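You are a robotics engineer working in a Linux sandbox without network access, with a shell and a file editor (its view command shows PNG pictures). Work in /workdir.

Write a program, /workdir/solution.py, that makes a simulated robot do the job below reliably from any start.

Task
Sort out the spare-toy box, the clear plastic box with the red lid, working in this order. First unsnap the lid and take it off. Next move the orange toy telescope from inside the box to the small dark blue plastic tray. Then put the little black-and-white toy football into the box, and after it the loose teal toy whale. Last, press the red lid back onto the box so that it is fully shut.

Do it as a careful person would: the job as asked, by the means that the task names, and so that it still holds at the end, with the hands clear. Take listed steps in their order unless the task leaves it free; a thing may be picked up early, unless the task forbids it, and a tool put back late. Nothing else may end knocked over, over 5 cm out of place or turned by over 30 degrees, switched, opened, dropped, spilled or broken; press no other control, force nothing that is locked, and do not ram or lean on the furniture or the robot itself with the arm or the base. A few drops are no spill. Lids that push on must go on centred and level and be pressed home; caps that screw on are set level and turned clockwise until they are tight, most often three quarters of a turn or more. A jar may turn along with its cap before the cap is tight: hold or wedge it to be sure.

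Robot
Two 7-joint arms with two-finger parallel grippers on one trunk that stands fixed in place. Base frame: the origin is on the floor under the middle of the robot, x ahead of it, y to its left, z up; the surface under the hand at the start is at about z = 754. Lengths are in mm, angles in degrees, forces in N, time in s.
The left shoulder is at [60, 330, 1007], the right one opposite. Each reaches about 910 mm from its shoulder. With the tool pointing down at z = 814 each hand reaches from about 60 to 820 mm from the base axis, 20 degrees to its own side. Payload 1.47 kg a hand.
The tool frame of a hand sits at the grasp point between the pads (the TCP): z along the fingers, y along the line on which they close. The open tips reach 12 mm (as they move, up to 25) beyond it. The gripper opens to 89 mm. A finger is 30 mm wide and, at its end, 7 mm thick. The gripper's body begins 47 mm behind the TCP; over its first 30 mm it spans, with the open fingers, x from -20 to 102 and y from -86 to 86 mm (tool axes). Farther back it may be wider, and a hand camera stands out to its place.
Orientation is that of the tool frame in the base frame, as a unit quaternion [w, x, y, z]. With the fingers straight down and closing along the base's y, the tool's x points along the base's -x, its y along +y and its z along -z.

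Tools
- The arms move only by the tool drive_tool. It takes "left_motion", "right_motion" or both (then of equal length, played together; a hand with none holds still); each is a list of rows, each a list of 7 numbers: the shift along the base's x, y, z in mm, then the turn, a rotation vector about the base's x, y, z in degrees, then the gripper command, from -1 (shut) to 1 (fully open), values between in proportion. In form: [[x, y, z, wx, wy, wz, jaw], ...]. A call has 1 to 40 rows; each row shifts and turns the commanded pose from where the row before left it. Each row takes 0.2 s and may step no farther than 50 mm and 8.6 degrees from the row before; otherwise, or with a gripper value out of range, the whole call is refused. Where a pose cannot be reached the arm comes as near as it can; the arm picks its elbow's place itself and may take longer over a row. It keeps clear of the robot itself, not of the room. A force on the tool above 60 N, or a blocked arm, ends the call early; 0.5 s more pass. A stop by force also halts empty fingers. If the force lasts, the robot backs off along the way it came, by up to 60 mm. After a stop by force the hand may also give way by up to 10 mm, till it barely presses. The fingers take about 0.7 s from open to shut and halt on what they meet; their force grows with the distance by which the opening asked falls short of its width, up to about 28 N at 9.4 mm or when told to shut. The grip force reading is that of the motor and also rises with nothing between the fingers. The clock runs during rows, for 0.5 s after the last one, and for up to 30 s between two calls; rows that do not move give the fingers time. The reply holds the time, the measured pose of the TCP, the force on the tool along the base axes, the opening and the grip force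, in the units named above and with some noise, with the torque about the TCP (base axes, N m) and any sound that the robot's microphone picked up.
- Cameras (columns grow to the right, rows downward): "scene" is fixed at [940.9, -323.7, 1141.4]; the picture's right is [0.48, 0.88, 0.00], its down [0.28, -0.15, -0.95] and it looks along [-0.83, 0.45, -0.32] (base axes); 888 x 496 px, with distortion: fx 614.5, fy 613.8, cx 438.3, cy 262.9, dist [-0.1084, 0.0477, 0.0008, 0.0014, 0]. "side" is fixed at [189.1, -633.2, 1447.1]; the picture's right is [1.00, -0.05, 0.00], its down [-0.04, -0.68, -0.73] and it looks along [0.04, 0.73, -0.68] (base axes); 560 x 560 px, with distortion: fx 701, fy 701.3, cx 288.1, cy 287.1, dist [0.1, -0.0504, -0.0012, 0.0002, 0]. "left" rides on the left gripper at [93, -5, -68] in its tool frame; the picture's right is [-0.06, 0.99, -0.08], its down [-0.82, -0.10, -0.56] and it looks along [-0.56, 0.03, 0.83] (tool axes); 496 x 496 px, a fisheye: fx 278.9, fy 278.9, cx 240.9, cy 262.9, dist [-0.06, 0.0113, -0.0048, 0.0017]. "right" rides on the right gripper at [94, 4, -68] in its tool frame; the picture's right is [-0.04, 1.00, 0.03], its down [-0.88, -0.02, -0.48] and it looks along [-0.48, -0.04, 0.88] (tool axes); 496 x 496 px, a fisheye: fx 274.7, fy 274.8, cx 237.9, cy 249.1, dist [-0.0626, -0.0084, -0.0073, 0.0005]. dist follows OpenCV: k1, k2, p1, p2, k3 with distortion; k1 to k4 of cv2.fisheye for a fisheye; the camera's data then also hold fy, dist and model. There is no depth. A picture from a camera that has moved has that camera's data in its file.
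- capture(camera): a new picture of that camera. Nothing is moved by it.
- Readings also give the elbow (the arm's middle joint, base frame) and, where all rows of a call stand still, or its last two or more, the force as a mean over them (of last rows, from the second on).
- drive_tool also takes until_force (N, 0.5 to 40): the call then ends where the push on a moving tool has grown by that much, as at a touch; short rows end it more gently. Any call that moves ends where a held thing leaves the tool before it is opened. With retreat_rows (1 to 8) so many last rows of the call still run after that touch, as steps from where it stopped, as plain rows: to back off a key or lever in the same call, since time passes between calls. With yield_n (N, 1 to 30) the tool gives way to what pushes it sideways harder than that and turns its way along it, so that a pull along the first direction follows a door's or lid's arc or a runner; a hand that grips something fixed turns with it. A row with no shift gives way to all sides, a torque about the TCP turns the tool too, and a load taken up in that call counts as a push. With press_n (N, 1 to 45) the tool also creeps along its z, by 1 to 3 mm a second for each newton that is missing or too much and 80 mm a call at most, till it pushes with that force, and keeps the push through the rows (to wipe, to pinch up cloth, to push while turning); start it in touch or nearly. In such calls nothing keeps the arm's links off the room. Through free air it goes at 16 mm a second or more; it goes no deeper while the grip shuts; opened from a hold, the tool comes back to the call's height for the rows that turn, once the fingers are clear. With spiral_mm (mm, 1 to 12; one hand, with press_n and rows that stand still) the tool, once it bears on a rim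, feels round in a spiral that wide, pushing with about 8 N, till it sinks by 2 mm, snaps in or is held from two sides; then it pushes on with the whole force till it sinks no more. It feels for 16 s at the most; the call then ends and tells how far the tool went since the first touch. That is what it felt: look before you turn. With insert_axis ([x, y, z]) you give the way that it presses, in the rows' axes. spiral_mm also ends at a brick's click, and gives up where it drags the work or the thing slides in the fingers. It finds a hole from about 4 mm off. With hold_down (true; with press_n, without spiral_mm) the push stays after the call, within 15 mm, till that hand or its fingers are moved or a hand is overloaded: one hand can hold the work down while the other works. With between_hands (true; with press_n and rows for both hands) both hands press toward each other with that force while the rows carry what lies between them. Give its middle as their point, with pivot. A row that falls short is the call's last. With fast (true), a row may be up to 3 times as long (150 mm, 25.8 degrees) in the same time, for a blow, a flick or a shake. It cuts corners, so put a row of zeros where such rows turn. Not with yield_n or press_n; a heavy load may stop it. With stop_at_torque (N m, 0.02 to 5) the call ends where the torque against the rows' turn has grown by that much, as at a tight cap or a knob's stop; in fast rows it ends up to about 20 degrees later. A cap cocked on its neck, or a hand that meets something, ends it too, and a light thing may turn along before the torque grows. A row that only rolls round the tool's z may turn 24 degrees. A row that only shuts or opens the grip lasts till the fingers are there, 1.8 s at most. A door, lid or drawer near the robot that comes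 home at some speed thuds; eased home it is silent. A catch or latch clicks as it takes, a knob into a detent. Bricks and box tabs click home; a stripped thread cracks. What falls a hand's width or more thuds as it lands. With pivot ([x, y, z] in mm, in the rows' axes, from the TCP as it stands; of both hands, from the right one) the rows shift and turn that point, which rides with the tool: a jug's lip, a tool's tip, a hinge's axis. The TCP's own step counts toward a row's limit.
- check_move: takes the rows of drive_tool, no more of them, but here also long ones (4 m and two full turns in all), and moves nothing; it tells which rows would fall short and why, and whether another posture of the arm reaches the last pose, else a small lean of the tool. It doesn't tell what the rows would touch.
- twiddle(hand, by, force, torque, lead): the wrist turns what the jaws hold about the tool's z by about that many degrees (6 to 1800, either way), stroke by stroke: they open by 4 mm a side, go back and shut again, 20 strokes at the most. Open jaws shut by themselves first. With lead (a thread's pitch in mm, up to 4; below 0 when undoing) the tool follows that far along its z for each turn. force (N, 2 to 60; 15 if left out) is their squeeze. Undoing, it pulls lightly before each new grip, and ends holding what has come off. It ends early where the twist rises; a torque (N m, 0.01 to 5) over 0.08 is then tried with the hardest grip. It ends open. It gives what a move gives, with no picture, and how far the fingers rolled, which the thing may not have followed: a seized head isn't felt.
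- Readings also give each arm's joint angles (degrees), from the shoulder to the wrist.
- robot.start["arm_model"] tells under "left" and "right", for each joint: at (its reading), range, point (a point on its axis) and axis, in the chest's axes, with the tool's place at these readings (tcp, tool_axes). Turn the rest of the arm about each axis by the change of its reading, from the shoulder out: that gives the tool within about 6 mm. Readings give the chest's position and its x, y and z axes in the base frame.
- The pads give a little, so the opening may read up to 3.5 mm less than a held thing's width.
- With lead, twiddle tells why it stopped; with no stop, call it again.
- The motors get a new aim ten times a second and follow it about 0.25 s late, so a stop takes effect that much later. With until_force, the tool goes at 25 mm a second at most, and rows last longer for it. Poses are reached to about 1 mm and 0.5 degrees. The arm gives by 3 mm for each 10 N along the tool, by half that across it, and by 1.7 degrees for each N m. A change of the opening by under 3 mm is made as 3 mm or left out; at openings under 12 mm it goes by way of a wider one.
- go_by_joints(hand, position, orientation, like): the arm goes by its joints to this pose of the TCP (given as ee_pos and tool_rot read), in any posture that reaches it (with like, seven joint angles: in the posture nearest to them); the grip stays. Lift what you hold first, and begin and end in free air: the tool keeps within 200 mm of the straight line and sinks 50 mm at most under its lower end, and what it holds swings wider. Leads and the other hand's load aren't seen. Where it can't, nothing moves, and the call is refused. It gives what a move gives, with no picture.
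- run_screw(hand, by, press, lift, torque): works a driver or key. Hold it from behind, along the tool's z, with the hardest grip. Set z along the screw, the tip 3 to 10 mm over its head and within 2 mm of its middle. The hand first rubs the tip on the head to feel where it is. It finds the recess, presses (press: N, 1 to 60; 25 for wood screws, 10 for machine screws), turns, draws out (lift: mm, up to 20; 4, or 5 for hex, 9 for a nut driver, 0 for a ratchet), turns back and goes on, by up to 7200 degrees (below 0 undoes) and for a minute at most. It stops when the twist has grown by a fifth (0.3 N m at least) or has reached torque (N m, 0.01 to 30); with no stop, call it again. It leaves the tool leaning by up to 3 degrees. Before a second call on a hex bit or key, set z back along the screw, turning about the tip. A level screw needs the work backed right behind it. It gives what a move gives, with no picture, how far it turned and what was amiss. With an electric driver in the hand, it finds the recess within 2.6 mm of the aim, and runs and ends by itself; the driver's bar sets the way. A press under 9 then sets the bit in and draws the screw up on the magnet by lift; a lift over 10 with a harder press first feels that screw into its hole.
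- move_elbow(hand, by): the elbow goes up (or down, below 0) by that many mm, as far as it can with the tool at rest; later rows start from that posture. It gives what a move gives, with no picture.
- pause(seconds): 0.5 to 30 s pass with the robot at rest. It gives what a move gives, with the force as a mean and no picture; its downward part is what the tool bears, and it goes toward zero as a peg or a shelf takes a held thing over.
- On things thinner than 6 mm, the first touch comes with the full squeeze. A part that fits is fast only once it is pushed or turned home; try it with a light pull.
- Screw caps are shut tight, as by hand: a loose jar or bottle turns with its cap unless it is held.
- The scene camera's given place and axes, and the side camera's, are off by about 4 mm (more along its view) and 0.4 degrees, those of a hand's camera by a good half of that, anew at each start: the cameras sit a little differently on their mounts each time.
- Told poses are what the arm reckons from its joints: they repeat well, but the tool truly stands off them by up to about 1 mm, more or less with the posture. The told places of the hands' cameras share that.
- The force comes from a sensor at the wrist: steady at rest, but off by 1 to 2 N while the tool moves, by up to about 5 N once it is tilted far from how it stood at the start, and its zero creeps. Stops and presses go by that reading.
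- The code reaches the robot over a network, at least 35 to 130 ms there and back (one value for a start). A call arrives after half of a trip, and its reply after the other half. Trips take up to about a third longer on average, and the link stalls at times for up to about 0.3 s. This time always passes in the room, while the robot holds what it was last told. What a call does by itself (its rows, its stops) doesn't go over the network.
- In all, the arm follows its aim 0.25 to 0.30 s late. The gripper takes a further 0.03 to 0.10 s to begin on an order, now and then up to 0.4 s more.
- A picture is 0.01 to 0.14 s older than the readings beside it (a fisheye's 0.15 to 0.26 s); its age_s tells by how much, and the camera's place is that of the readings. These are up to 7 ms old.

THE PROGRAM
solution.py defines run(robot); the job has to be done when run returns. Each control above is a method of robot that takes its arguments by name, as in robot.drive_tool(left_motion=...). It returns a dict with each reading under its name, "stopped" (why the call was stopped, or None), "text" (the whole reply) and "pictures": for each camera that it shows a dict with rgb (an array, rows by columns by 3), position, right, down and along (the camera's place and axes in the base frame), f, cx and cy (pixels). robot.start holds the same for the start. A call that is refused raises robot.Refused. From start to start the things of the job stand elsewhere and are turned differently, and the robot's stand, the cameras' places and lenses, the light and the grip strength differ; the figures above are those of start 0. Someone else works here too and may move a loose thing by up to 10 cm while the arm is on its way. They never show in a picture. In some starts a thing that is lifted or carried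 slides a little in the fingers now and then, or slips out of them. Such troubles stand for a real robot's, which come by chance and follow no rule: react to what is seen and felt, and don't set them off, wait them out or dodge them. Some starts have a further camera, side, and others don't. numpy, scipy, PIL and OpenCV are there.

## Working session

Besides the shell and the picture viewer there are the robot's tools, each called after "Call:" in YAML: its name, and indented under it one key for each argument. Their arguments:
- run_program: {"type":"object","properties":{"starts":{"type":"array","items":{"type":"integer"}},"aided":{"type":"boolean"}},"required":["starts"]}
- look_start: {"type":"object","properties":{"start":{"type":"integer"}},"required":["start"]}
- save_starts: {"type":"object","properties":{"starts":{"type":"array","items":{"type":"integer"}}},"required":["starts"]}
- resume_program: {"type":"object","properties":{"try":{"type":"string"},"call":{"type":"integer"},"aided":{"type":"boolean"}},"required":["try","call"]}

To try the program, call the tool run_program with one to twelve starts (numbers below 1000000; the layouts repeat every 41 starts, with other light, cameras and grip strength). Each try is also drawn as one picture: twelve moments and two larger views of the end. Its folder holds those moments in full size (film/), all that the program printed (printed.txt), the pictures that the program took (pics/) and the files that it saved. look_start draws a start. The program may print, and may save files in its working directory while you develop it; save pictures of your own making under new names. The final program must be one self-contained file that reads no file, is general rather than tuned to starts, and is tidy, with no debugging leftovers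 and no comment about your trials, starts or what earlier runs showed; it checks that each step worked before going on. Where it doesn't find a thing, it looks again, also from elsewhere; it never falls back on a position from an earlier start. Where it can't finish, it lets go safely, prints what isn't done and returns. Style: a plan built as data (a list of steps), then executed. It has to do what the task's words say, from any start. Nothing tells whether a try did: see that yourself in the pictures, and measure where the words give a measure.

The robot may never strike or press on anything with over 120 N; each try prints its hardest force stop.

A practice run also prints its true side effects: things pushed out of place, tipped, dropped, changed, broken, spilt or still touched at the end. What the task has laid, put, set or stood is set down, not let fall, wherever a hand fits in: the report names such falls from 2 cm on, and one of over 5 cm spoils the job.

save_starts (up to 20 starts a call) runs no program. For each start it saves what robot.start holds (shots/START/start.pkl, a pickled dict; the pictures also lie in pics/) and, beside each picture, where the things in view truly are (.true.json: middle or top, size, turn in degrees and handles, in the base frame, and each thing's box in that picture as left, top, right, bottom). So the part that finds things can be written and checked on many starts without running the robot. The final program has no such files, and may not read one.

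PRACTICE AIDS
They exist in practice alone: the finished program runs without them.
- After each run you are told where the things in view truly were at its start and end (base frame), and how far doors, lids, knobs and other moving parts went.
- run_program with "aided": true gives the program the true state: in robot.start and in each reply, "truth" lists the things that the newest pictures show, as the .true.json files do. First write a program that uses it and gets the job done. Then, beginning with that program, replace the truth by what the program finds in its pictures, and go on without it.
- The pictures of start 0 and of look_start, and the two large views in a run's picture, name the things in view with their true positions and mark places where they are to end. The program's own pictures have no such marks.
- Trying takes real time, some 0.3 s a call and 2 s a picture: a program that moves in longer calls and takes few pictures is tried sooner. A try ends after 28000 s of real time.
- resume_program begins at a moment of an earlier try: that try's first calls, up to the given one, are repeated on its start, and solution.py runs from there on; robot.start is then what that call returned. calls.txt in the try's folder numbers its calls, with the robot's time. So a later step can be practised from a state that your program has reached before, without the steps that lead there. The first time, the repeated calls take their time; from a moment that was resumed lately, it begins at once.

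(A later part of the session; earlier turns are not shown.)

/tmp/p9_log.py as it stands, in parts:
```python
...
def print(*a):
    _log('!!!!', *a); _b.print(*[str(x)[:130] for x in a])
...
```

Call:
run_program:
  starts: [140,141,142,143,144,145,146,147,148,149,150,151]

```text
start 140: the program ran to its end; ended at 223 s after 108 calls; force stops 0; side effects: none; picture: runs/037_start140/film.png
truly, at the start (base frame, mm): spare toy box middle [445.0, 163.0, 784.0], turned 171.0 degrees; toy telescope middle [445.0, 163.0, 767.0], turned 81.0 degrees; toy tray top [363.0, -221.0, 757.0], turned -78.0 degrees; toy football middle [498.0, -251.0, 762.0], turned 137.0 degrees; spares box top [445.0, 163.0, 757.0], turned 171.0 degrees; toy whale middle [549.0, -40.0, 761.0], turned 3.0 degrees; small tray middle [363.0, -221.0, 766.0], turned -78.0 degrees; lid middle [445.0, 163.0, 813.0], turned 171.0 degrees; flask cup middle [776.0, -259.0, 985.0], turned 59.0 degrees; vacuum flask middle [776.0, -259.0, 880.0], turned 59.0 degrees; toy spade middle [743.0, -51.0, 756.0], turned 174.0 degrees; mug middle [671.0, -438.0, 801.0], turned 42.0 degrees; toy dinosaur middle [762.0, -55.0, 759.0], turned 104.0 degrees
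truly, at the end (base frame, mm): spare toy box middle [448.0, 154.0, 784.0], turned -173.0 degrees; toy telescope middle [363.0, -223.0, 767.0], turned 102.0 degrees; toy tray top [363.0, -220.0, 757.0], turned -78.0 degrees; toy football middle [418.0, 156.0, 766.0], turned 162.0 degrees; spares box top [448.0, 154.0, 757.0], turned -173.0 degrees; toy whale middle [478.0, 162.0, 765.0], turned 32.0 degrees; small tray middle [363.0, -220.0, 766.0], turned -78.0 degrees; ink-stained blank top lid tab middle [544.0, 497.0, 754.0], turned to 0.0 degrees (shut 0.0, open 90.0); ink-stained blank top lid middle [557.0, 503.0, 754.0], turned to 90.0 degrees (shut 0.0, open 100.0); ink-stained blank top left dust flap middle [576.0, 467.0, 754.0], turned to -0.0 degrees (shut -30.0, open 110.0); lid middle [448.0, 154.0, 813.0], turned -173.0 degrees; ink-stained blank side panel middle [596.0, 544.0, 755.0], turned to 3.0 degrees (shut 3.0, open 90.0); sponge middle [555.0, 651.0, 770.0]; ink-stained blank middle [605.0, 524.0, 754.0], turned 114.0 degrees; ink-stained blank front panel middle [613.0, 508.0, 756.0], turned to 3.0 degrees (shut 1.0, open 179.0); ink-stained blank barcode panel middle [622.0, 488.0, 754.0], turned to 3.0 degrees (shut 1.0, open 179.0)
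truly, parts that move: ink-stained blank top left dust flap turns from -30 (shut) to 110 (open) degrees: -0 at the start, -0 to -0 on the way, -0 at the end; ink-stained blank top lid tab turns from 0 (shut) to 90 (open) degrees: 0 at the start, 0 to 0 on the way, 0 at the end; ink-stained blank top lid turns from 0 (shut) to 100 (open) degrees: 90 at the start, 90 to 90 on the way, 90 at the end; ink-stained blank top right dust flap turns from -30 (shut) to 110 (open) degrees: 0 at the start, 0 to 0 on the way, 0 at the end; ink-stained blank barcode panel turns from 1 (shut) to 179 (open) degrees: 3 at the start, 3 to 3 on the way, 3 at the end; ink-stained blank front panel turns from 1 (shut) to 179 (open) degrees: 3 at the start, 3 to 3 on the way, 3 at the end; ink-stained blank side panel turns from 3 (shut) to 90 (open) degrees: 3 at the start, 3 to 3 on the way, 3 at the end; top green flat box blank top lid tab turns from 0 (shut) to 90 (open) degrees: -0 at the start, -0 to -0 on the way, -0 at the end

start 141: the program ran to its end; ended at 209 s after 107 calls; force stops 0; side effects: none; picture: runs/037_start141/film.png
truly, at the start (base frame, mm): spare toy box middle [426.0, 134.0, 781.0], turned -167.0 degrees; toy telescope middle [426.0, 134.0, 765.0], turned 103.0 degrees; toy tray top [482.0, -135.0, 755.0], turned -172.0 degrees; toy football middle [378.0, -238.0, 759.0], turned -23.0 degrees; spares box top [426.0, 134.0, 755.0], turned -167.0 degrees; toy whale middle [311.0, -7.0, 758.0], turned -29.0 degrees; small tray middle [482.0, -135.0, 763.0], turned -172.0 degrees; flask cup middle [666.0, -327.0, 983.0], turned 109.0 degrees; lid middle [426.0, 134.0, 810.0], turned -167.0 degrees; vacuum flask middle [666.0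, -327.0, 877.0], turned 109.0 degrees; toy spade middle [734.0, -100.0, 754.0], turned 172.0 degrees; toy dinosaur middle [754.0, -105.0, 756.0], turned 102.0 degrees; toy fish middle [752.0, -20.0, 758.0], turned -64.0 degrees
truly, at the end (base frame, mm): spare toy box middle [429.0, 128.0, 781.0], turned -166.0 degrees; toy telescope middle [485.0, -135.0, 764.0], turned 8.0 degrees; toy tray top [482.0, -135.0, 755.0], turned -172.0 degrees; toy football middle [401.0, 123.0, 763.0], turned 81.0 degrees; spares box top [429.0, 128.0, 755.0], turned -166.0 degrees; toy whale middle [459.0, 137.0, 762.0], turned 39.0 degrees; flask cup middle [666.0, -327.0, 983.0], turned 109.0 degrees; lid middle [429.0, 128.0, 810.0], turned -166.0 degrees; vacuum flask middle [666.0, -327.0, 877.0], turned 109.0 degrees; ink-stained blank top right dust flap middle [631.0, 416.0, 752.0], turned to 0.0 degrees (shut -30.0, open 110.0)
truly, parts that move: ink-stained blank top lid tab turns from 0 (shut) to 90 (open) degrees: 0 at the start, 0 to 0 on the way, 0 at the end; ink-stained blank top right dust flap turns from -30 (shut) to 110 (open) degrees: 0 at the start, 0 to 0 on the way, 0 at the end; ink-stained blank top lid turns from 0 (shut) to 100 (open) degrees: 90 at the start, 90 to 90 on the way, 90 at the end; ink-stained blank side panel turns from 3 (shut) to 90 (open) degrees: 3 at the start, 3 to 3 on the way, 3 at the end; ink-stained blank top left dust flap turns from -30 (shut) to 110 (open) degrees: -0 at the start, -0 to -0 on the way, -0 at the end; ink-stained blank front panel turns from 1 (shut) to 179 (open) degrees: 3 at the start, 3 to 3 on the way, 3 at the end

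start 142: the program ran to its end; ended at 216 s after 107 calls; force stops 0; side effects: none; picture: runs/037_start142/film.png
truly, at the start (base frame, mm): spare toy box middle [392.0, 42.0, 782.0], turned 167.0 degrees; toy telescope middle [392.0, 42.0, 766.0], turned 77.0 degrees; toy tray top [301.0, -193.0, 756.0], turned -105.0 degrees; toy football middle [417.0, -177.0, 760.0], turned 86.0 degrees; spares box top [392.0, 42.0, 756.0], turned 167.0 degrees; toy whale middle [393.0, -309.0, 759.0], turned -160.0 degrees; lid middle [392.0, 42.0, 811.0], turned 167.0 degrees; flask cup middle [619.0, -385.0, 984.0], turned 62.0 degrees; small tray middle [301.0, -193.0, 765.0], turned -105.0 degrees; vacuum flask middle [619.0, -385.0, 878.0], turned 62.0 degrees; wrapped card stack middle [707.0, 162.0, 784.0], turned 158.0 degrees; wrapped card stack middle [707.0, 82.0, 784.0], turned -113.0 degrees; wrapped card stack middle [707.0, 161.0, 775.0], turned 159.0 degrees; wrapped card stack middle [706.0, 81.0, 775.0], turned -112.0 degrees; wrapped card stack middle [707.0, 162.0, 766.0], turned 158.0 degrees; ink-stained blank top left dust flap middle [589.0, 331.0, 753.0], turned to -0.0 degrees (shut -30.0, open 110.0)
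truly, at the end (base frame, mm): spare toy box middle [392.0, 39.0, 782.0], turned 167.0 degrees; toy telescope middle [305.0, -191.0, 766.0], turned 75.0 degrees; toy tray top [301.0, -193.0, 756.0], turned -105.0 degrees; toy football middle [363.0, 47.0, 764.0], turned 86.0 degrees; spares box top [392.0, 39.0, 756.0], turned 167.0 degrees; toy whale middle [417.0, 26.0, 763.0], turned -170.0 degrees; flask cup middle [619.0, -385.0, 984.0], turned 62.0 degrees; mug middle [547.0, -568.0, 800.0], turned -4.0 degrees; vacuum flask middle [619.0, -385.0, 878.0], turned 62.0 degrees; small tray middle [301.0, -193.0, 765.0], turned -105.0 degrees; ink-stained blank top lid tab middle [562.0, 365.0, 752.0], turned to 0.0 degrees (shut 0.0, open 90.0); ink-stained blank top right dust flap middle [573.0, 391.0, 754.0], turned to 0.0 degrees (shut -30.0, open 110.0); ink-stained blank top lid middle [576.0, 369.0, 752.0], turned to 90.0 degrees (shut 0.0, open 100.0); sponge middle [597.0, 516.0, 768.0]; ink-stained blank top left dust flap middle [589.0, 331.0, 753.0], turned to -0.0 degrees (shut -30.0, open 110.0); ink-stained blank side panel middle [621.0, 405.0, 754.0], turned to 3.0 degrees (shut 3.0, open 90.0)
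truly, parts that move: ink-stained blank top left dust flap turns from -30 (shut) to 110 (open) degrees: -0 at the start, -0 to -0 on the way, -0 at the end; ink-stained blank top lid tab turns from 0 (shut) to 90 (open) degrees: 0 at the start, 0 to 0 on the way, 0 at the end; ink-stained blank top lid turns from 0 (shut) to 100 (open) degrees: 90 at the start, 90 to 90 on the way, 90 at the end; ink-stained blank top right dust flap turns from -30 (shut) to 110 (open) degrees: 0 at the start, 0 to 0 on the way, 0 at the end; ink-stained blank front panel turns from 1 (shut) to 179 (open) degrees: 3 at the start, 3 to 3 on the way, 3 at the end; ink-stained blank side panel turns from 3 (shut) to 90 (open) degrees: 3 at the start, 3 to 3 on the way, 3 at the end; ink-stained blank barcode panel turns from 1 (shut) to 179 (open) degrees: 3 at the start, 3 to 3 on the way, 3 at the end; top green flat box blank top lid tab turns from 0 (shut) to 90 (open) degrees: -0 at the start, -0 to -0 on the way, -0 at the end

start 143: the program ran to its end; ended at 348 s after 179 calls; force stops 0; side effects: none; picture: runs/037_start143/film.png
truly, at the start (base frame, mm): spare toy box middle [432.0, 127.0, 777.0], turned -172.0 degrees; toy telescope middle [432.0, 127.0, 761.0], turned 98.0 degrees; toy tray top [350.0, -16.0, 751.0], turned -97.0 degrees; toy football middle [461.0, -244.0, 756.0], turned -30.0 degrees; toy whale middle [488.0, -114.0, 755.0], turned -4.0 degrees; lid middle [432.0, 127.0, 806.0], turned -172.0 degrees; flask cup middle [704.0, -315.0, 979.0], turned 114.0 degrees; small tray middle [350.0, -16.0, 761.0], turned -97.0 degrees; vacuum flask middle [704.0, -315.0, 874.0], turned 114.0 degrees; ink-stained blank top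 left dust flap middle [551.0, 465.0, 748.0], turned to -0.0 degrees (shut -30.0, open 110.0); wrapped card stack middle [731.0, 269.0, 778.0], turned 163.0 degrees; wrapped card stack middle [739.0, 190.0, 778.0], turned -107.0 degrees; wrapped card stack middle [731.0, 268.0, 770.0], turned 164.0 degrees; wrapped card stack middle [738.0, 189.0, 770.0], turned -106.0 degrees; ink-stained blank barcode panel middle [600.0, 453.0, 748.0], turned to 3.0 degrees (shut 1.0, open 179.0); wrapped card stack middle [731.0, 269.0, 761.0], turned 163.0 degrees
truly, at the end (base frame, mm): spare toy box middle [435.0, 140.0, 777.0], turned -172.0 degrees; toy telescope middle [350.0, -13.0, 761.0], turned 83.0 degrees; toy tray top [350.0, -16.0, 751.0], turned -97.0 degrees; toy football middle [404.0, 137.0, 760.0], turned 15.0 degrees; spares box top [435.0, 140.0, 751.0], turned -172.0 degrees; toy whale middle [467.0, 147.0, 759.0], turned 32.0 degrees; ink-stained blank top left dust flap middle [551.0, 465.0, 748.0], turned to -0.0 degrees (shut -30.0, open 110.0); ink-stained blank top lid tab middle [544.0, 508.0, 747.0], turned to 0.0 degrees (shut 0.0, open 90.0); ink-stained blank top lid middle [558.0, 505.0, 747.0], turned to 90.0 degrees (shut 0.0, open 100.0); ink-stained blank top right dust flap middle [566.0, 526.0, 749.0], turned to 0.0 degrees (shut -30.0, open 110.0); lid middle [435.0, 140.0, 806.0], turned -172.0 degrees; ink-stained blank barcode panel middle [600.0, 453.0, 748.0], turned to 3.0 degrees (shut 1.0, open 179.0); ink-stained blank front panel middle [605.0, 474.0, 749.0], turned to 3.0 degrees (shut 1.0, open 179.0); mug middle [655.0, -429.0, 797.0], turned 27.0 degrees; flask cup middle [704.0, -315.0, 979.0], turned 114.0 degrees;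 sponge middle [588.0, 611.0, 763.0]
truly, parts that move: ink-stained blank top left dust flap turns from -30 (shut) to 110 (open) degrees: -0 at the start, -0 to -0 on the way, -0 at the end; ink-stained blank barcode panel turns from 1 (shut) to 179 (open) degrees: 3 at the start, 3 to 3 on the way, 3 at the end; ink-stained blank top lid tab turns from 0 (shut) to 90 (open) degrees: 0 at the start, 0 to 0 on the way, 0 at the end; ink-stained blank front panel turns from 1 (shut) to 179 (open) degrees: 3 at the start, 3 to 3 on the way, 3 at the end; ink-stained blank top lid turns from 0 (shut) to 100 (open) degrees: 90 at the start, 90 to 90 on the way, 90 at the end; ink-stained blank top right dust flap turns from -30 (shut) to 110 (open) degrees: 0 at the start, 0 to 0 on the way, 0 at the end; ink-stained blank side panel turns from 3 (shut) to 90 (open) degrees: 3 at the start, 3 to 3 on the way, 3 at the end; top green flat box blank top lid tab turns from 0 (shut) to 90 (open) degrees: -0 at the start, -0 to -0 on the way, -0 at the end
press the lid back onto the box: the left arm was stopped in row 5 (left hand): the held thing left the tool; the commanded pose is now the measured one
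press the lid back onto the box: the left arm was stopped in row 5 (left hand): the held thing left the tool; the commanded pose is now the measured one

start 144: the program ran to its end; ended at 209 s after 108 calls; force stops 0; side effects: none; picture: runs/037_start144/film.png
truly, at the start (base frame, mm): spare toy box middle [382.0, 174.0, 785.0], turned -177.0 degrees; toy telescope middle [382.0, 174.0, 769.0], turned 93.0 degrees; toy tray top [335.0, -198.0, 759.0], turned 30.0 degrees; toy football middle [363.0, 101.0, 763.0], turned -171.0 degrees; spares box top [382.0, 174.0, 759.0], turned -177.0 degrees; toy whale middle [373.0, -58.0, 762.0], turned -71.0 degrees; ink-stained blank top right dust flap middle [576.0, 463.0, 756.0], turned to 0.0 degrees (shut -30.0, open 110.0); ink-stained blank top lid tab middle [595.0, 443.0, 755.0], turned to 0.0 degrees (shut 0.0, open 90.0); ink-stained blank top lid middle [597.0, 457.0, 755.0], turned to 90.0 degrees (shut 0.0, open 100.0); wrapped card stack middle [664.0, 325.0, 787.0], turned 165.0 degrees; ink-stained blank side panel middle [585.0, 513.0, 756.0], turned to 3.0 degrees (shut 3.0, open 90.0); wrapped card stack middle [663.0, 324.0, 778.0], turned 166.0 degrees; ink-stained blank top left dust flap middle [638.0, 452.0, 756.0], turned to -0.0 degrees (shut -30.0, open 110.0); ink-stained blank front panel middle [625.0, 506.0, 757.0], turned to 3.0 degrees (shut 1.0, open 179.0); wrapped card stack middle [663.0, 325.0, 769.0], turned 165.0 degrees; lid middle [382.0, 174.0, 814.0], turned -177.0 degrees
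truly, at the end (base frame, mm): spare toy box middle [383.0, 180.0, 785.0], turned -168.0 degrees; toy telescope middle [338.0, -197.0, 768.0], turned 30.0 degrees; toy tray top [335.0, -198.0, 759.0], turned 30.0 degrees; toy football middle [353.0, 178.0, 767.0], turned -152.0 degrees; spares box top [383.0, 180.0, 759.0], turned -168.0 degrees; toy whale middle [415.0, 189.0, 766.0], turned 31.0 degrees; lid middle [383.0, 180.0, 814.0], turned -168.0 degrees; mug middle [564.0, -429.0, 806.0], turned 119.0 degrees; small tray middle [335.0, -198.0, 767.0], turned 30.0 degrees; ink-stained blank top right dust flap middle [576.0, 463.0, 756.0], turned to 0.0 degrees (shut -30.0, open 110.0); sponge middle [506.0, 660.0, 771.0]; ink-stained blank side panel middle [585.0, 513.0, 756.0], turned to 3.0 degrees (shut 3.0, open 90.0); ink-stained blank top lid tab middle [595.0, 443.0, 755.0], turned to 0.0 degrees (shut 0.0, open 90.0); ink-stained blank top lid middle [597.0, 457.0, 755.0], turned to 90.0 degrees (shut 0.0, open 100.0); flask cup middle [709.0, -341.0, 987.0], turned 167.0 degrees; ink-stained blank bottom right dust flap middle [594.0, 563.0, 756.0], turned to 0.0 degrees (shut -30.0, open 110.0)
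truly, parts that move: ink-stained blank top right dust flap turns from -30 (shut) to 110 (open) degrees: 0 at the start, 0 to 0 on the way, 0 at the end; ink-stained blank top lid tab turns from 0 (shut) to 90 (open) degrees: 0 at the start, 0 to 0 on the way, 0 at the end; ink-stained blank top lid turns from 0 (shut) to 100 (open) degrees: 90 at the start, 90 to 90 on the way, 90 at the end; ink-stained blank side panel turns from 3 (shut) to 90 (open) degrees: 3 at the start, 3 to 3 on the way, 3 at the end; ink-stained blank top left dust flap turns from -30 (shut) to 110 (open) degrees: -0 at the start, -0 to -0 on the way, -0 at the end; ink-stained blank front panel turns from 1 (shut) to 179 (open) degrees: 3 at the start, 3 to 3 on the way, 3 at the end; ink-stained blank bottom right dust flap turns from -30 (shut) to 110 (open) degrees: 0 at the start, 0 to 0 on the way, 0 at the end

start 145: the program ran to its end; ended at 214 s after 107 calls; force stops 0; side effects: none; picture: runs/037_start145/film.png
truly, at the start (base frame, mm): spare toy box middle [422.0, 33.0, 787.0], turned 163.0 degrees; toy telescope middle [422.0, 33.0, 770.0], turned 73.0 degrees; toy tray top [339.0, -289.0, 761.0], turned -21.0 degrees; toy football middle [480.0, -240.0, 765.0], turned -168.0 degrees; spares box top [422.0, 33.0, 760.0], turned 163.0 degrees; toy whale middle [495.0, -148.0, 764.0], turned 71.0 degrees; lid middle [422.0, 33.0, 816.0], turned 163.0 degrees; small tray middle [339.0, -289.0, 770.0], turned -21.0 degrees; flask cup middle [629.0, -459.0, 988.0], turned 161.0 degrees; vacuum flask middle [629.0, -459.0, 883.0], turned 161.0 degrees; mug middle [500.0, -528.0, 800.0], turned 0.0 degrees; toy spade middle [696.0, -218.0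, 759.0], turned 164.0 degrees
truly, at the end (base frame, mm): spare toy box middle [425.0, 27.0, 787.0], turned 163.0 degrees; toy telescope middle [342.0, -289.0, 770.0], turned -21.0 degrees; toy tray top [339.0, -288.0, 761.0], turned -21.0 degrees; toy football middle [396.0, 38.0, 769.0], turned -110.0 degrees; spares box top [425.0, 27.0, 760.0], turned 163.0 degrees; toy whale middle [455.0, 19.0, 768.0], turned 7.0 degrees; mug middle [500.0, -528.0, 800.0], turned 0.0 degrees; small tray middle [339.0, -288.0, 770.0], turned -21.0 degrees; flask cup middle [629.0, -459.0, 988.0], turned 161.0 degrees; vacuum flask middle [629.0, -459.0, 883.0], turned 161.0 degrees; ink-stained blank top lid tab middle [595.0, 355.0, 757.0], turned to 0.0 degrees (shut 0.0, open 90.0); ink-stained blank top right dust flap middle [606.0, 381.0, 758.0], turned to 0.0 degrees (shut -30.0, open 110.0); ink-stained blank top lid middle [609.0, 359.0, 757.0], turned to 90.0 degrees (shut 0.0, open 100.0)
truly, parts that move: ink-stained blank top lid tab turns from 0 (shut) to 90 (open) degrees: 0 at the start, 0 to 0 on the way, 0 at the end; ink-stained blank top lid turns from 0 (shut) to 100 (open) degrees: 90 at the start, 90 to 90 on the way, 90 at the end; ink-stained blank front panel turns from 1 (shut) to 179 (open) degrees: 3 at the start, 3 to 3 on the way, 3 at the end; ink-stained blank side panel turns from 3 (shut) to 90 (open) degrees: 3 at the start, 3 to 3 on the way, 3 at the end; ink-stained blank top left dust flap turns from -30 (shut) to 110 (open) degrees: -0 at the start, -0 to -0 on the way, -0 at the end; ink-stained blank top right dust flap turns from -30 (shut) to 110 (open) degrees: 0 at the start, 0 to 0 on the way, 0 at the end; ink-stained blank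 barcode panel turns from 1 (shut) to 179 (open) degrees: 3 at the start, 3 to 3 on the way, 3 at the end

start 146: the simulator could not run this start; take another

start 147: the program ran to its end; ended at 292 s after 152 calls; force stops 0; side effects: none; picture: runs/037_start147/film.png
truly, at the start (base frame, mm): spare toy box middle [413.0, 178.0, 780.0], turned -162.0 degrees; toy telescope middle [413.0, 178.0, 764.0], turned 108.0 degrees; toy tray top [389.0, 17.0, 754.0], turned -31.0 degrees; toy football middle [506.0, 133.0, 758.0], turned 87.0 degrees; spares box top [413.0, 178.0, 754.0], turned -162.0 degrees; toy whale middle [396.0, -159.0, 757.0], turned -2.0 degrees; small tray middle [389.0, 17.0, 763.0], turned -31.0 degrees; lid middle [413.0, 178.0, 809.0], turned -162.0 degrees; flask cup middle [768.0, -262.0, 982.0], turned 102.0 degrees; wrapped card stack middle [690.0, 359.0, 781.0], turned 168.0 degrees; mug middle [616.0, -316.0, 794.0], turned 59.0 degrees; ink-stained blank top lid tab middle [566.0, 456.0, 750.0], turned to 0.0 degrees (shut 0.0, open 90.0); ink-stained blank top right dust flap middle [549.0, 477.0, 751.0], turned to 0.0 degrees (shut -30.0, open 110.0); wrapped card stack middle [690.0, 358.0, 772.0], turned 169.0 degrees; ink-stained blank top lid middle [570.0, 470.0, 750.0], turned to 90.0 degrees (shut 0.0, open 100.0); wrapped card stack middle [704.0, 281.0, 781.0], turned -102.0 degrees
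truly, at the end (base frame, mm): spare toy box middle [420.0, 174.0, 780.0], turned -163.0 degrees; toy telescope middle [389.0, 21.0, 764.0], turned 148.0 degrees; toy tray top [389.0, 17.0, 754.0], turned -31.0 degrees; toy football middle [388.0, 175.0, 762.0], turned 26.0 degrees; spares box top [420.0, 174.0, 754.0], turned -163.0 degrees; toy whale middle [450.0, 185.0, 761.0], turned 36.0 degrees; lid middle [420.0, 174.0, 809.0], turned -163.0 degrees; ink-stained blank top right dust flap middle [549.0, 477.0, 751.0], turned to 0.0 degrees (shut -30.0, open 110.0); ink-stained blank top lid tab middle [566.0, 456.0, 750.0], turned to 0.0 degrees (shut 0.0, open 90.0); ink-stained blank side panel middle [561.0, 527.0, 751.0], turned to 3.0 degrees (shut 3.0, open 90.0); ink-stained blank top lid middle [570.0, 470.0, 750.0], turned to 90.0 degrees (shut 0.0, open 100.0); ink-stained blank middle [582.0, 521.0, 750.0], turned 166.0 degrees; mug middle [616.0, -316.0, 794.0], turned 59.0 degrees; ink-stained blank front panel middle [600.0, 517.0, 752.0], turned to 3.0 degrees (shut 1.0, open 179.0)
truly, parts that move: ink-stained blank top lid tab turns from 0 (shut) to 90 (open) degrees: 0 at the start, 0 to 0 on the way, 0 at the end; ink-stained blank top right dust flap turns from -30 (shut) to 110 (open) degrees: 0 at the start, 0 to 0 on the way, 0 at the end; ink-stained blank top lid turns from 0 (shut) to 100 (open) degrees: 90 at the start, 90 to 90 on the way, 90 at the end; ink-stained blank side panel turns from 3 (shut) to 90 (open) degrees: 3 at the start, 3 to 3 on the way, 3 at the end; ink-stained blank front panel turns from 1 (shut) to 179 (open) degrees: 3 at the start, 3 to 3 on the way, 3 at the end; ink-stained blank bottom flap turns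 from 0 (shut) to 100 (open) degrees: 90 at the start, 90 to 90 on the way, 90 at the end; ink-stained blank bottom flap tab turns from 0 (shut) to 90 (open) degrees: 0 at the start, 0 to 0 on the way, 0 at the end
press the lid back onto the box: the left arm was stopped in row 5 (left hand): the held thing left the tool; the commanded pose is now the measured one
press the lid back onto the box: the fingers missed the lid's rim
press the lid back onto the box: the left arm was stopped in row 4 (left hand): the held thing left the tool; the commanded pose is now the measured one

start 148: the program ran to its end; ended at 293 s after 146 calls; force stops 0; side effects: none; picture: runs/037_start148/film.png
truly, at the start (base frame, mm): spare toy box middle [412.0, 76.0, 778.0], turned 157.0 degrees; toy telescope middle [412.0, 76.0, 762.0], turned 67.0 degrees; toy tray top [353.0, -209.0, 752.0], turned 90.0 degrees; toy football middle [312.0, 52.0, 757.0], turned -168.0 degrees; spares box top [412.0, 76.0, 752.0], turned 157.0 degrees; toy whale middle [324.0, -86.0, 756.0], turned 164.0 degrees; lid middle [412.0, 76.0, 808.0], turned 157.0 degrees; small tray middle [353.0, -209.0, 761.0], turned 90.0 degrees; flask cup middle [650.0, -482.0, 980.0], turned 57.0 degrees; toy spade middle [690.0, -189.0, 751.0], turned 164.0 degrees; toy dinosaur middle [709.0, -197.0, 754.0], turned 94.0 degrees; toy fish middle [720.0, -113.0, 755.0], turned -73.0 degrees; toy bear middle [712.0, -76.0, 755.0], turned -133.0 degrees; toy bear middle [734.0, -191.0, 754.0], turned 134.0 degrees; toy horse middle [727.0, -62.0, 753.0], turned 128.0 degrees; bag of toys middle [735.0, -79.0, 754.0]
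truly, at the end (base frame, mm): spare toy box middle [412.0, 71.0, 778.0], turned 156.0 degrees; toy telescope middle [355.0, -208.0, 762.0], turned 91.0 degrees; toy tray top [353.0, -209.0, 752.0], turned 90.0 degrees; toy football middle [428.0, 39.0, 761.0], turned 83.0 degrees; spares box top [412.0, 71.0, 752.0], turned 156.0 degrees; toy whale middle [440.0, 60.0, 760.0], turned 180.0 degrees; mug middle [496.0, -549.0, 795.0], turned 81.0 degrees; flask cup middle [650.0, -482.0, 980.0], turned 57.0 degrees; small tray middle [353.0, -209.0, 761.0], turned 90.0 degrees; vacuum flask middle [650.0, -482.0, 875.0], turned 57.0 degrees; sponge middle [606.0, 514.0, 764.0]; ink-stained blank top left dust flap middle [621.0, 376.0, 749.0], turned to -0.0 degrees (shut -30.0, open 110.0); ink-stained blank top lid tab middle [629.0, 419.0, 749.0], turned to 0.0 degrees (shut 0.0, open 90.0)
truly, parts that move: ink-stained blank top left dust flap turns from -30 (shut) to 110 (open) degrees: -0 at the start, -0 to -0 on the way, -0 at the end; ink-stained blank top lid tab turns from 0 (shut) to 90 (open) degrees: 0 at the start, 0 to 0 on the way, 0 at the end; ink-stained blank top lid turns from 0 (shut) to 100 (open) degrees: 90 at the start, 90 to 90 on the way, 90 at the end; ink-stained blank front panel turns from 1 (shut) to 179 (open) degrees: 3 at the start, 3 to 3 on the way, 3 at the end; ink-stained blank top right dust flap turns from -30 (shut) to 110 (open) degrees: 0 at the start, 0 to 0 on the way, 0 at the end; ink-stained blank bottom flap turns from 0 (shut) to 100 (open) degrees: 90 at the start, 90 to 90 on the way, 90 at the end; ink-stained blank bottom flap tab turns from 0 (shut) to 90 (open) degrees: 0 at the start, 0 to 0 on the way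, 0 at the end; ink-stained blank barcode panel turns from 1 (shut) to 179 (open) degrees: 3 at the start, 3 to 3 on the way, 3 at the end
press the lid back onto the box: the lid caught on the rim of the box

start 149: the program ran to its end; ended at 215 s after 107 calls; force stops 0; side effects: none; picture: runs/037_start149/film.png
truly, at the start (base frame, mm): spare toy box middle [387.0, 92.0, 778.0], turned -175.0 degrees; toy telescope middle [387.0, 92.0, 762.0], turned 95.0 degrees; toy tray top [304.0, -252.0, 752.0], turned 90.0 degrees; toy football middle [438.0, -252.0, 756.0], turned 89.0 degrees; toy whale middle [424.0, -136.0, 755.0], turned 1.0 degrees; lid middle [387.0, 92.0, 807.0], turned -175.0 degrees; flask cup middle [663.0, -369.0, 980.0], turned 62.0 degrees; vacuum flask middle [663.0, -369.0, 874.0], turned 62.0 degrees; small tray middle [304.0, -252.0, 760.0], turned 90.0 degrees; wrapped card stack middle [682.0, 214.0, 780.0], turned 161.0 degrees; wrapped card stack middle [686.0, 135.0, 780.0], turned -110.0 degrees; wrapped card stack middle [681.0, 213.0, 771.0], turned 162.0 degrees; wrapped card stack middle [685.0, 134.0, 771.0], turned -109.0 degrees; wrapped card stack middle [682.0, 214.0, 763.0], turned 161.0 degrees; wrapped card stack middle [686.0, 135.0, 763.0], turned -110.0 degrees; ink-stained blank top left dust flap middle [556.0, 377.0, 749.0], turned to -0.0 degrees (shut -30.0, open 110.0)
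truly, at the end (base frame, mm): spare toy box middle [387.0, 84.0, 778.0], turned -174.0 degrees; toy telescope middle [304.0, -247.0, 762.0], turned 90.0 degrees; toy tray top [304.0, -252.0, 752.0], turned 90.0 degrees; toy football middle [357.0, 83.0, 760.0], turned 78.0 degrees; spares box top [387.0, 84.0, 752.0], turned -174.0 degrees; toy whale middle [419.0, 91.0, 759.0], turned 26.0 degrees; small tray middle [304.0, -252.0, 760.0], turned 90.0 degrees; mug middle [526.0, -553.0, 792.0], turned 7.0 degrees; ink-stained blank top lid tab middle [527.0, 410.0, 748.0], turned to 0.0 degrees (shut 0.0, open 90.0); flask cup middle [663.0, -369.0, 980.0], turned 62.0 degrees; ink-stained blank top right dust flap middle [536.0, 436.0, 749.0], turned to 0.0 degrees (shut -30.0, open 110.0); ink-stained blank top lid middle [540.0, 414.0, 748.0], turned to 90.0 degrees (shut 0.0, open 100.0); sponge middle [554.0, 562.0, 764.0]; ink-stained blank top left dust flap middle [556.0, 377.0, 749.0], turned to -0.0 degrees (shut -30.0, open 110.0); ink-stained blank side panel middle [584.0, 452.0, 749.0], turned to 3.0 degrees (shut 3.0, open 90.0); vacuum flask middle [663.0, -369.0, 874.0], turned 62.0 degrees
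truly, parts that move: ink-stained blank top left dust flap turns from -30 (shut) to 110 (open) degrees: -0 at the start, -0 to -0 on the way, -0 at the end; ink-stained blank top lid tab turns from 0 (shut) to 90 (open) degrees: 0 at the start, 0 to 0 on the way, 0 at the end; ink-stained blank top lid turns from 0 (shut) to 100 (open) degrees: 90 at the start, 90 to 90 on the way, 90 at the end; ink-stained blank top right dust flap turns from -30 (shut) to 110 (open) degrees: 0 at the start, 0 to 0 on the way, 0 at the end; ink-stained blank front panel turns from 1 (shut) to 179 (open) degrees: 3 at the start, 3 to 3 on the way, 3 at the end; top green flat box blank top lid tab turns from 0 (shut) to 90 (open) degrees: -0 at the start, -0 to -0 on the way, -0 at the end; second-from-top green flat box blank top lid tab turns from 0 (shut) to 90 (open) degrees: -0 at the start, -0 to -0 on the way, -0 at the end; ink-stained blank side panel turns from 3 (shut) to 90 (open) degrees: 3 at the start, 3 to 3 on the way, 3 at the end

start 150: the program ran to its end; ended at 304 s after 162 calls; force stops 0; side effects: none; picture: runs/037_start150/film.png
truly, at the start (base frame, mm): spare toy box middle [512.0, 208.0, 790.0], turned -179.0 degrees; toy telescope middle [512.0, 208.0, 774.0], turned 91.0 degrees; toy tray top [429.0, -184.0, 764.0], turned -97.0 degrees; toy football middle [415.0, -69.0, 768.0], turned 168.0 degrees; spares box top [512.0, 208.0, 764.0], turned -179.0 degrees; toy whale middle [536.0, 118.0, 767.0], turned -67.0 degrees; small tray middle [429.0, -184.0, 772.0], turned -97.0 degrees; flask cup middle [719.0, -250.0, 992.0], turned 112.0 degrees; lid middle [512.0, 208.0, 819.0], turned -179.0 degrees; vacuum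 flask middle [719.0, -250.0, 886.0], turned 112.0 degrees; mug middle [633.0, -348.0, 804.0], turned 63.0 degrees; toy spade middle [766.0, -58.0, 763.0], turned 163.0 degrees; toy dinosaur middle [784.0, -66.0, 765.0], turned 93.0 degrees; toy fish middle [796.0, 18.0, 766.0], turned -69.0 degrees
truly, at the end (base frame, mm): spare toy box middle [512.0, 204.0, 790.0], turned 180.0 degrees; toy telescope middle [432.0, -180.0, 774.0], turned 82.0 degrees; toy tray top [429.0, -184.0, 764.0], turned -97.0 degrees; toy football middle [487.0, 218.0, 772.0], turned 159.0 degrees; spares box top [512.0, 204.0, 764.0], turned 180.0 degrees; toy whale middle [532.0, 206.0, 771.0], turned -82.0 degrees; lid middle [512.0, 204.0, 819.0], turned 180.0 degrees; small tray middle [429.0, -184.0, 772.0], turned -97.0 degrees; mug middle [633.0, -348.0, 804.0], turned 63.0 degrees; ink-stained blank top left dust flap middle [639.0, 466.0, 761.0], turned to -0.0 degrees (shut -30.0, open 110.0)
truly, parts that move: ink-stained blank top left dust flap turns from -30 (shut) to 110 (open) degrees: -0 at the start, -0 to -0 on the way, -0 at the end; ink-stained blank barcode panel turns from 1 (shut) to 179 (open) degrees: 3 at the start, 3 to 3 on the way, 3 at the end; ink-stained blank front panel turns from 1 (shut) to 179 (open) degrees: 3 at the start, 3 to 3 on the way, 3 at the end; ink-stained blank top lid tab turns from 0 (shut) to 90 (open) degrees: 0 at the start, 0 to 0 on the way, 0 at the end; ink-stained blank top lid turns from 0 (shut) to 100 (open) degrees: 90 at the start, 90 to 90 on the way, 90 at the end; ink-stained blank side panel turns from 3 (shut) to 90 (open) degrees: 3 at the start, 3 to 3 on the way, 3 at the end; ink-stained blank bottom flap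 turns from 0 (shut) to 100 (open) degrees: 90 at the start, 90 to 90 on the way, 90 at the end; ink-stained blank bottom flap tab turns from 0 (shut) to 90 (open) degrees: 0 at the start, 0 to 0 on the way, 0 at the end
press the lid back onto the box: the left arm was stopped in row 5 (left hand): the held thing left the tool; the commanded pose is now the measured one

start 151: the simulator could not run this start; take another
```

View /workdir/runs/037_start148/film.png

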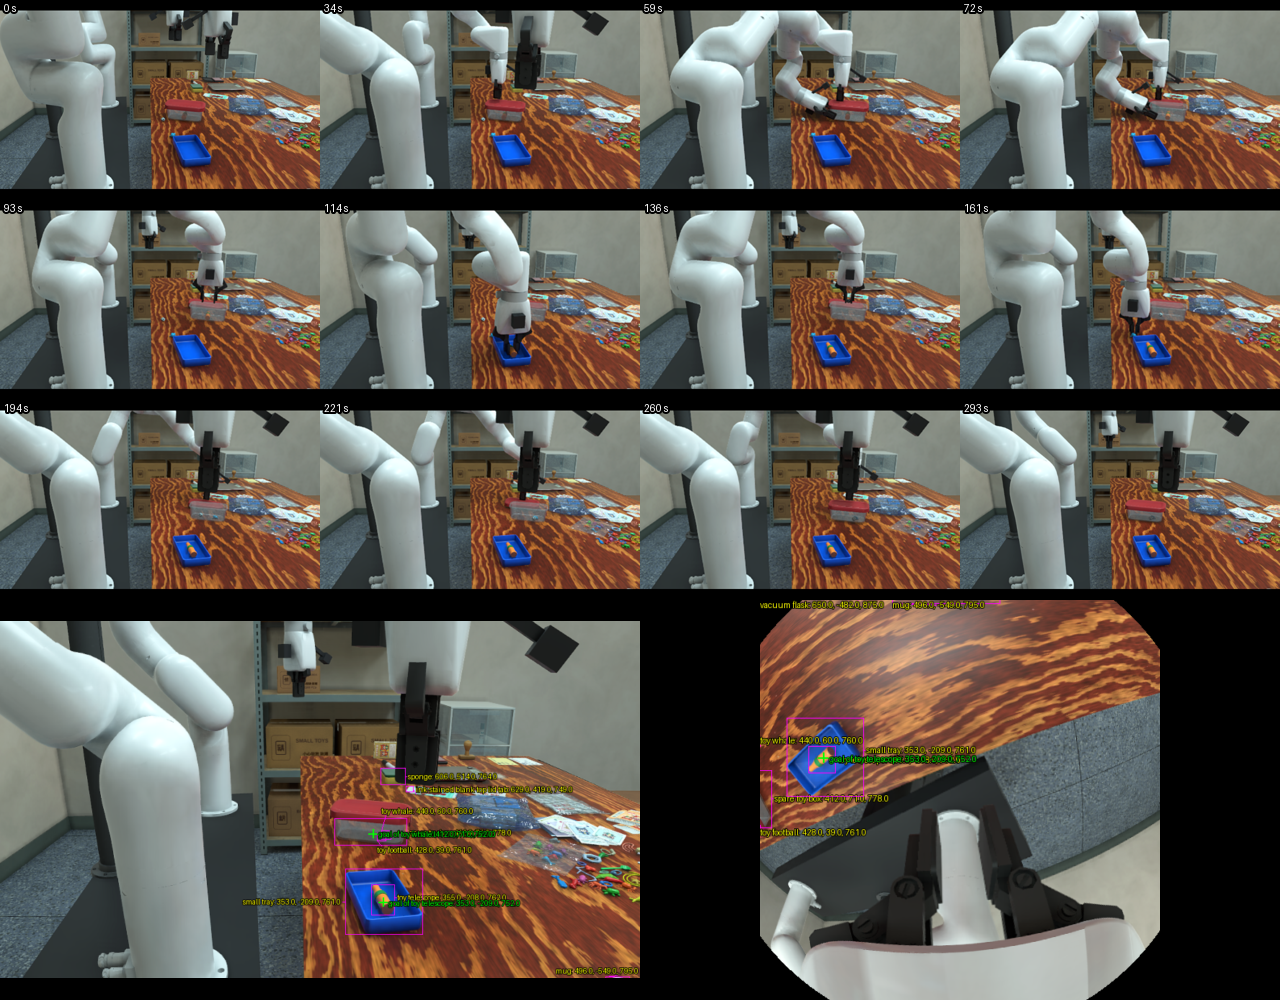

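```bash
cd /workdir/runs && ls 037_start148 037_start148/film; ls 037_start148/pics | head -80; for d in 037_*; do echo "== $d"; cat $d/printed.txt 2>/dev/null| cut -c1-150; grep -n -i "heard\|snap\|pop\|thud" $d/calls.txt | cut -c1-200; done; sed -n 60,150p 037_start148/calls.txt | cut -c1-220
```

```text
037_start148:
calls.txt
film
film.png
pics
printed.txt
solution.py

037_start148/film:
00_0s.png
01_34s.png
02_59s.png
03_72s.png
04_93s.png
05_114s.png
06_136s.png
07_161s.png
08_194s.png
09_221s.png
10_260s.png
11_293s.png
000_left.json
000_left.png
000_right.json
000_right.png
000_scene.json
000_scene.png
000_side.json
000_side.png
001_left.json
001_left.png
002_right.json
002_right.png
004_left.json
004_left.png
007_right.json
007_right.png
009_left.json
009_left.png
013_left.json
013_left.png
015_left.json
015_left.png
045_left.json
045_left.png
049_right.json
049_right.png
058_right.json
058_right.png
065_right.json
065_right.png
068_right.json
068_right.png
077_right.json
077_right.png
084_right.json
084_right.png
086_right.json
086_right.png
095_right.json
095_right.png
102_right.json
102_right.png
106_left.json
106_left.png
108_left.json
108_left.png
111_left.json
111_left.png
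119_left.json
119_left.png
131_left.json
131_left.png
133_left.json
133_left.png
135_left.json
135_left.png
139_left.json
139_left.png
146_left.json
146_left.png
154_left.json
154_left.png
160_left.json
160_left.png
170_left.json
170_left.png
== 037_start140
== 037_start141
== 037_start142
== 037_start143
press the lid back onto the box: the left arm was stopped in row 5 (left hand): the held thing left the tool; the commanded pose is now the measured o
press the lid back onto the box: the left arm was stopped in row 5 (left hand): the held thing left the tool; the commanded pose is now the measured o
== 037_start144
== 037_start145
== 037_start147
press the lid back onto the box: the left arm was stopped in row 5 (left hand): the held thing left the tool; the commanded pose is now the measured o
press the lid back onto the box: the fingers missed the lid's rim
press the lid back onto the box: the left arm was stopped in row 4 (left hand): the held thing left the tool; the commanded pose is now the measured o
== 037_start148
press the lid back onto the box: the lid caught on the rim of the box
== 037_start149
== 037_start150
press the lid back onto the box: the left arm was stopped in row 5 (left hand): the held thing left the tool; the commanded pose is now the measured o
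60 136.1 s capture
61 137.3 s drive_tool
62 142.5 s drive_tool
63 143.6 s drive_tool
64 145.3 s drive_tool
65 146.4 s drive_tool
66 146.7 s capture
67 149.8 s drive_tool
68 150.2 s capture
69 152.3 s drive_tool
70 157.7 s drive_tool
71 158.7 s drive_tool
72 160.9 s drive_tool
73 162.7 s drive_tool
74 164.8 s drive_tool
75 165.2 s capture
76 166.6 s drive_tool
77 171.7 s drive_tool
78 172.9 s drive_tool
79 174.4 s drive_tool
80 175.5 s drive_tool
81 176.0 s capture
82 180.2 s drive_tool
83 183.7 s drive_tool
84 184.1 s capture
85 186.6 s drive_tool
86 186.9 s capture
87 190.0 s drive_tool
88 192.5 s drive_tool
89 192.9 s capture
90 194.1 s drive_tool
91 196.8 s drive_tool
92 197.6 s drive_tool
93 198.7 s drive_tool
94 201.1 s drive_tool
95 202.9 s drive_tool
96 203.3 s capture
97 205.3 s drive_tool
98 209.4 s drive_tool
99 211.8 s drive_tool
100 213.1 s drive_tool
101 215.4 s drive_tool
102 220.6 s drive_tool
103 221.7 s drive_tool
104 223.2 s drive_tool
105 224.5 s drive_tool
106 224.9 s capture
107 227.0 s drive_tool
108 227.4 s capture
109 229.0 s drive_tool
110 229.4 s capture
111 231.9 s drive_tool
112 234.4 s drive_tool
113 234.9 s capture
114 236.1 s drive_tool
115 239.0 s drive_tool
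116 239.9 s drive_tool
117 241.0 s drive_tool
118 244.1 s drive_tool
119 245.8 s drive_tool
120 246.1 s capture
121 247.3 s drive_tool
122 251.4 s drive_tool
123 254.9 s drive_tool
124 256.0 s drive_tool
125 257.1 s drive_tool
126 258.3 s drive_tool
127 258.7 s capture
128 260.3 s drive_tool
129 263.5 s drive_tool
130 264.6 s drive_tool
131 266.2 s drive_tool
132 266.6 s capture
133 267.7 s drive_tool
134 270.2 s drive_tool
135 271.1 s drive_tool
136 272.4 s drive_tool
137 277.2 s drive_tool
138 278.3 s drive_tool
139 279.4 s drive_tool
140 280.5 s drive_tool
141 280.9 s capture
142 282.6 s drive_tool
143 285.6 s drive_tool
144 288.2 s drive_tool
145 290.4 s drive_tool
146 293.1 s drive_tool
```

```bash
cd /workdir/dev && python3 - <<'E'
import glob,cv2,numpy as np
rows=[]
for s in (142,145,148,149):
    F=sorted(glob.glob(f'../runs/037_start{s}/film/*.png'))
    a,b=cv2.imread(F[0]),cv2.imread(F[-1]); print(s,a.shape,F[-1])
    rows.append(np.hstack([a,b]))
w=min(r.shape[1] for r in rows)
cv2.imwrite('/tmp/ends_full.png',np.vstack([cv2.resize(r,(1400,int(r.shape[0]*1400/r.shape[1]))) for r in rows]))
E
```

```text
142 (400, 640, 3) ../runs/037_start142/film/11_216s.png
145 (400, 640, 3) ../runs/037_start145/film/11_214s.png
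148 (400, 640, 3) ../runs/037_start148/film/11_293s.png
149 (400, 640, 3) ../runs/037_start149/film/11_215s.png
```

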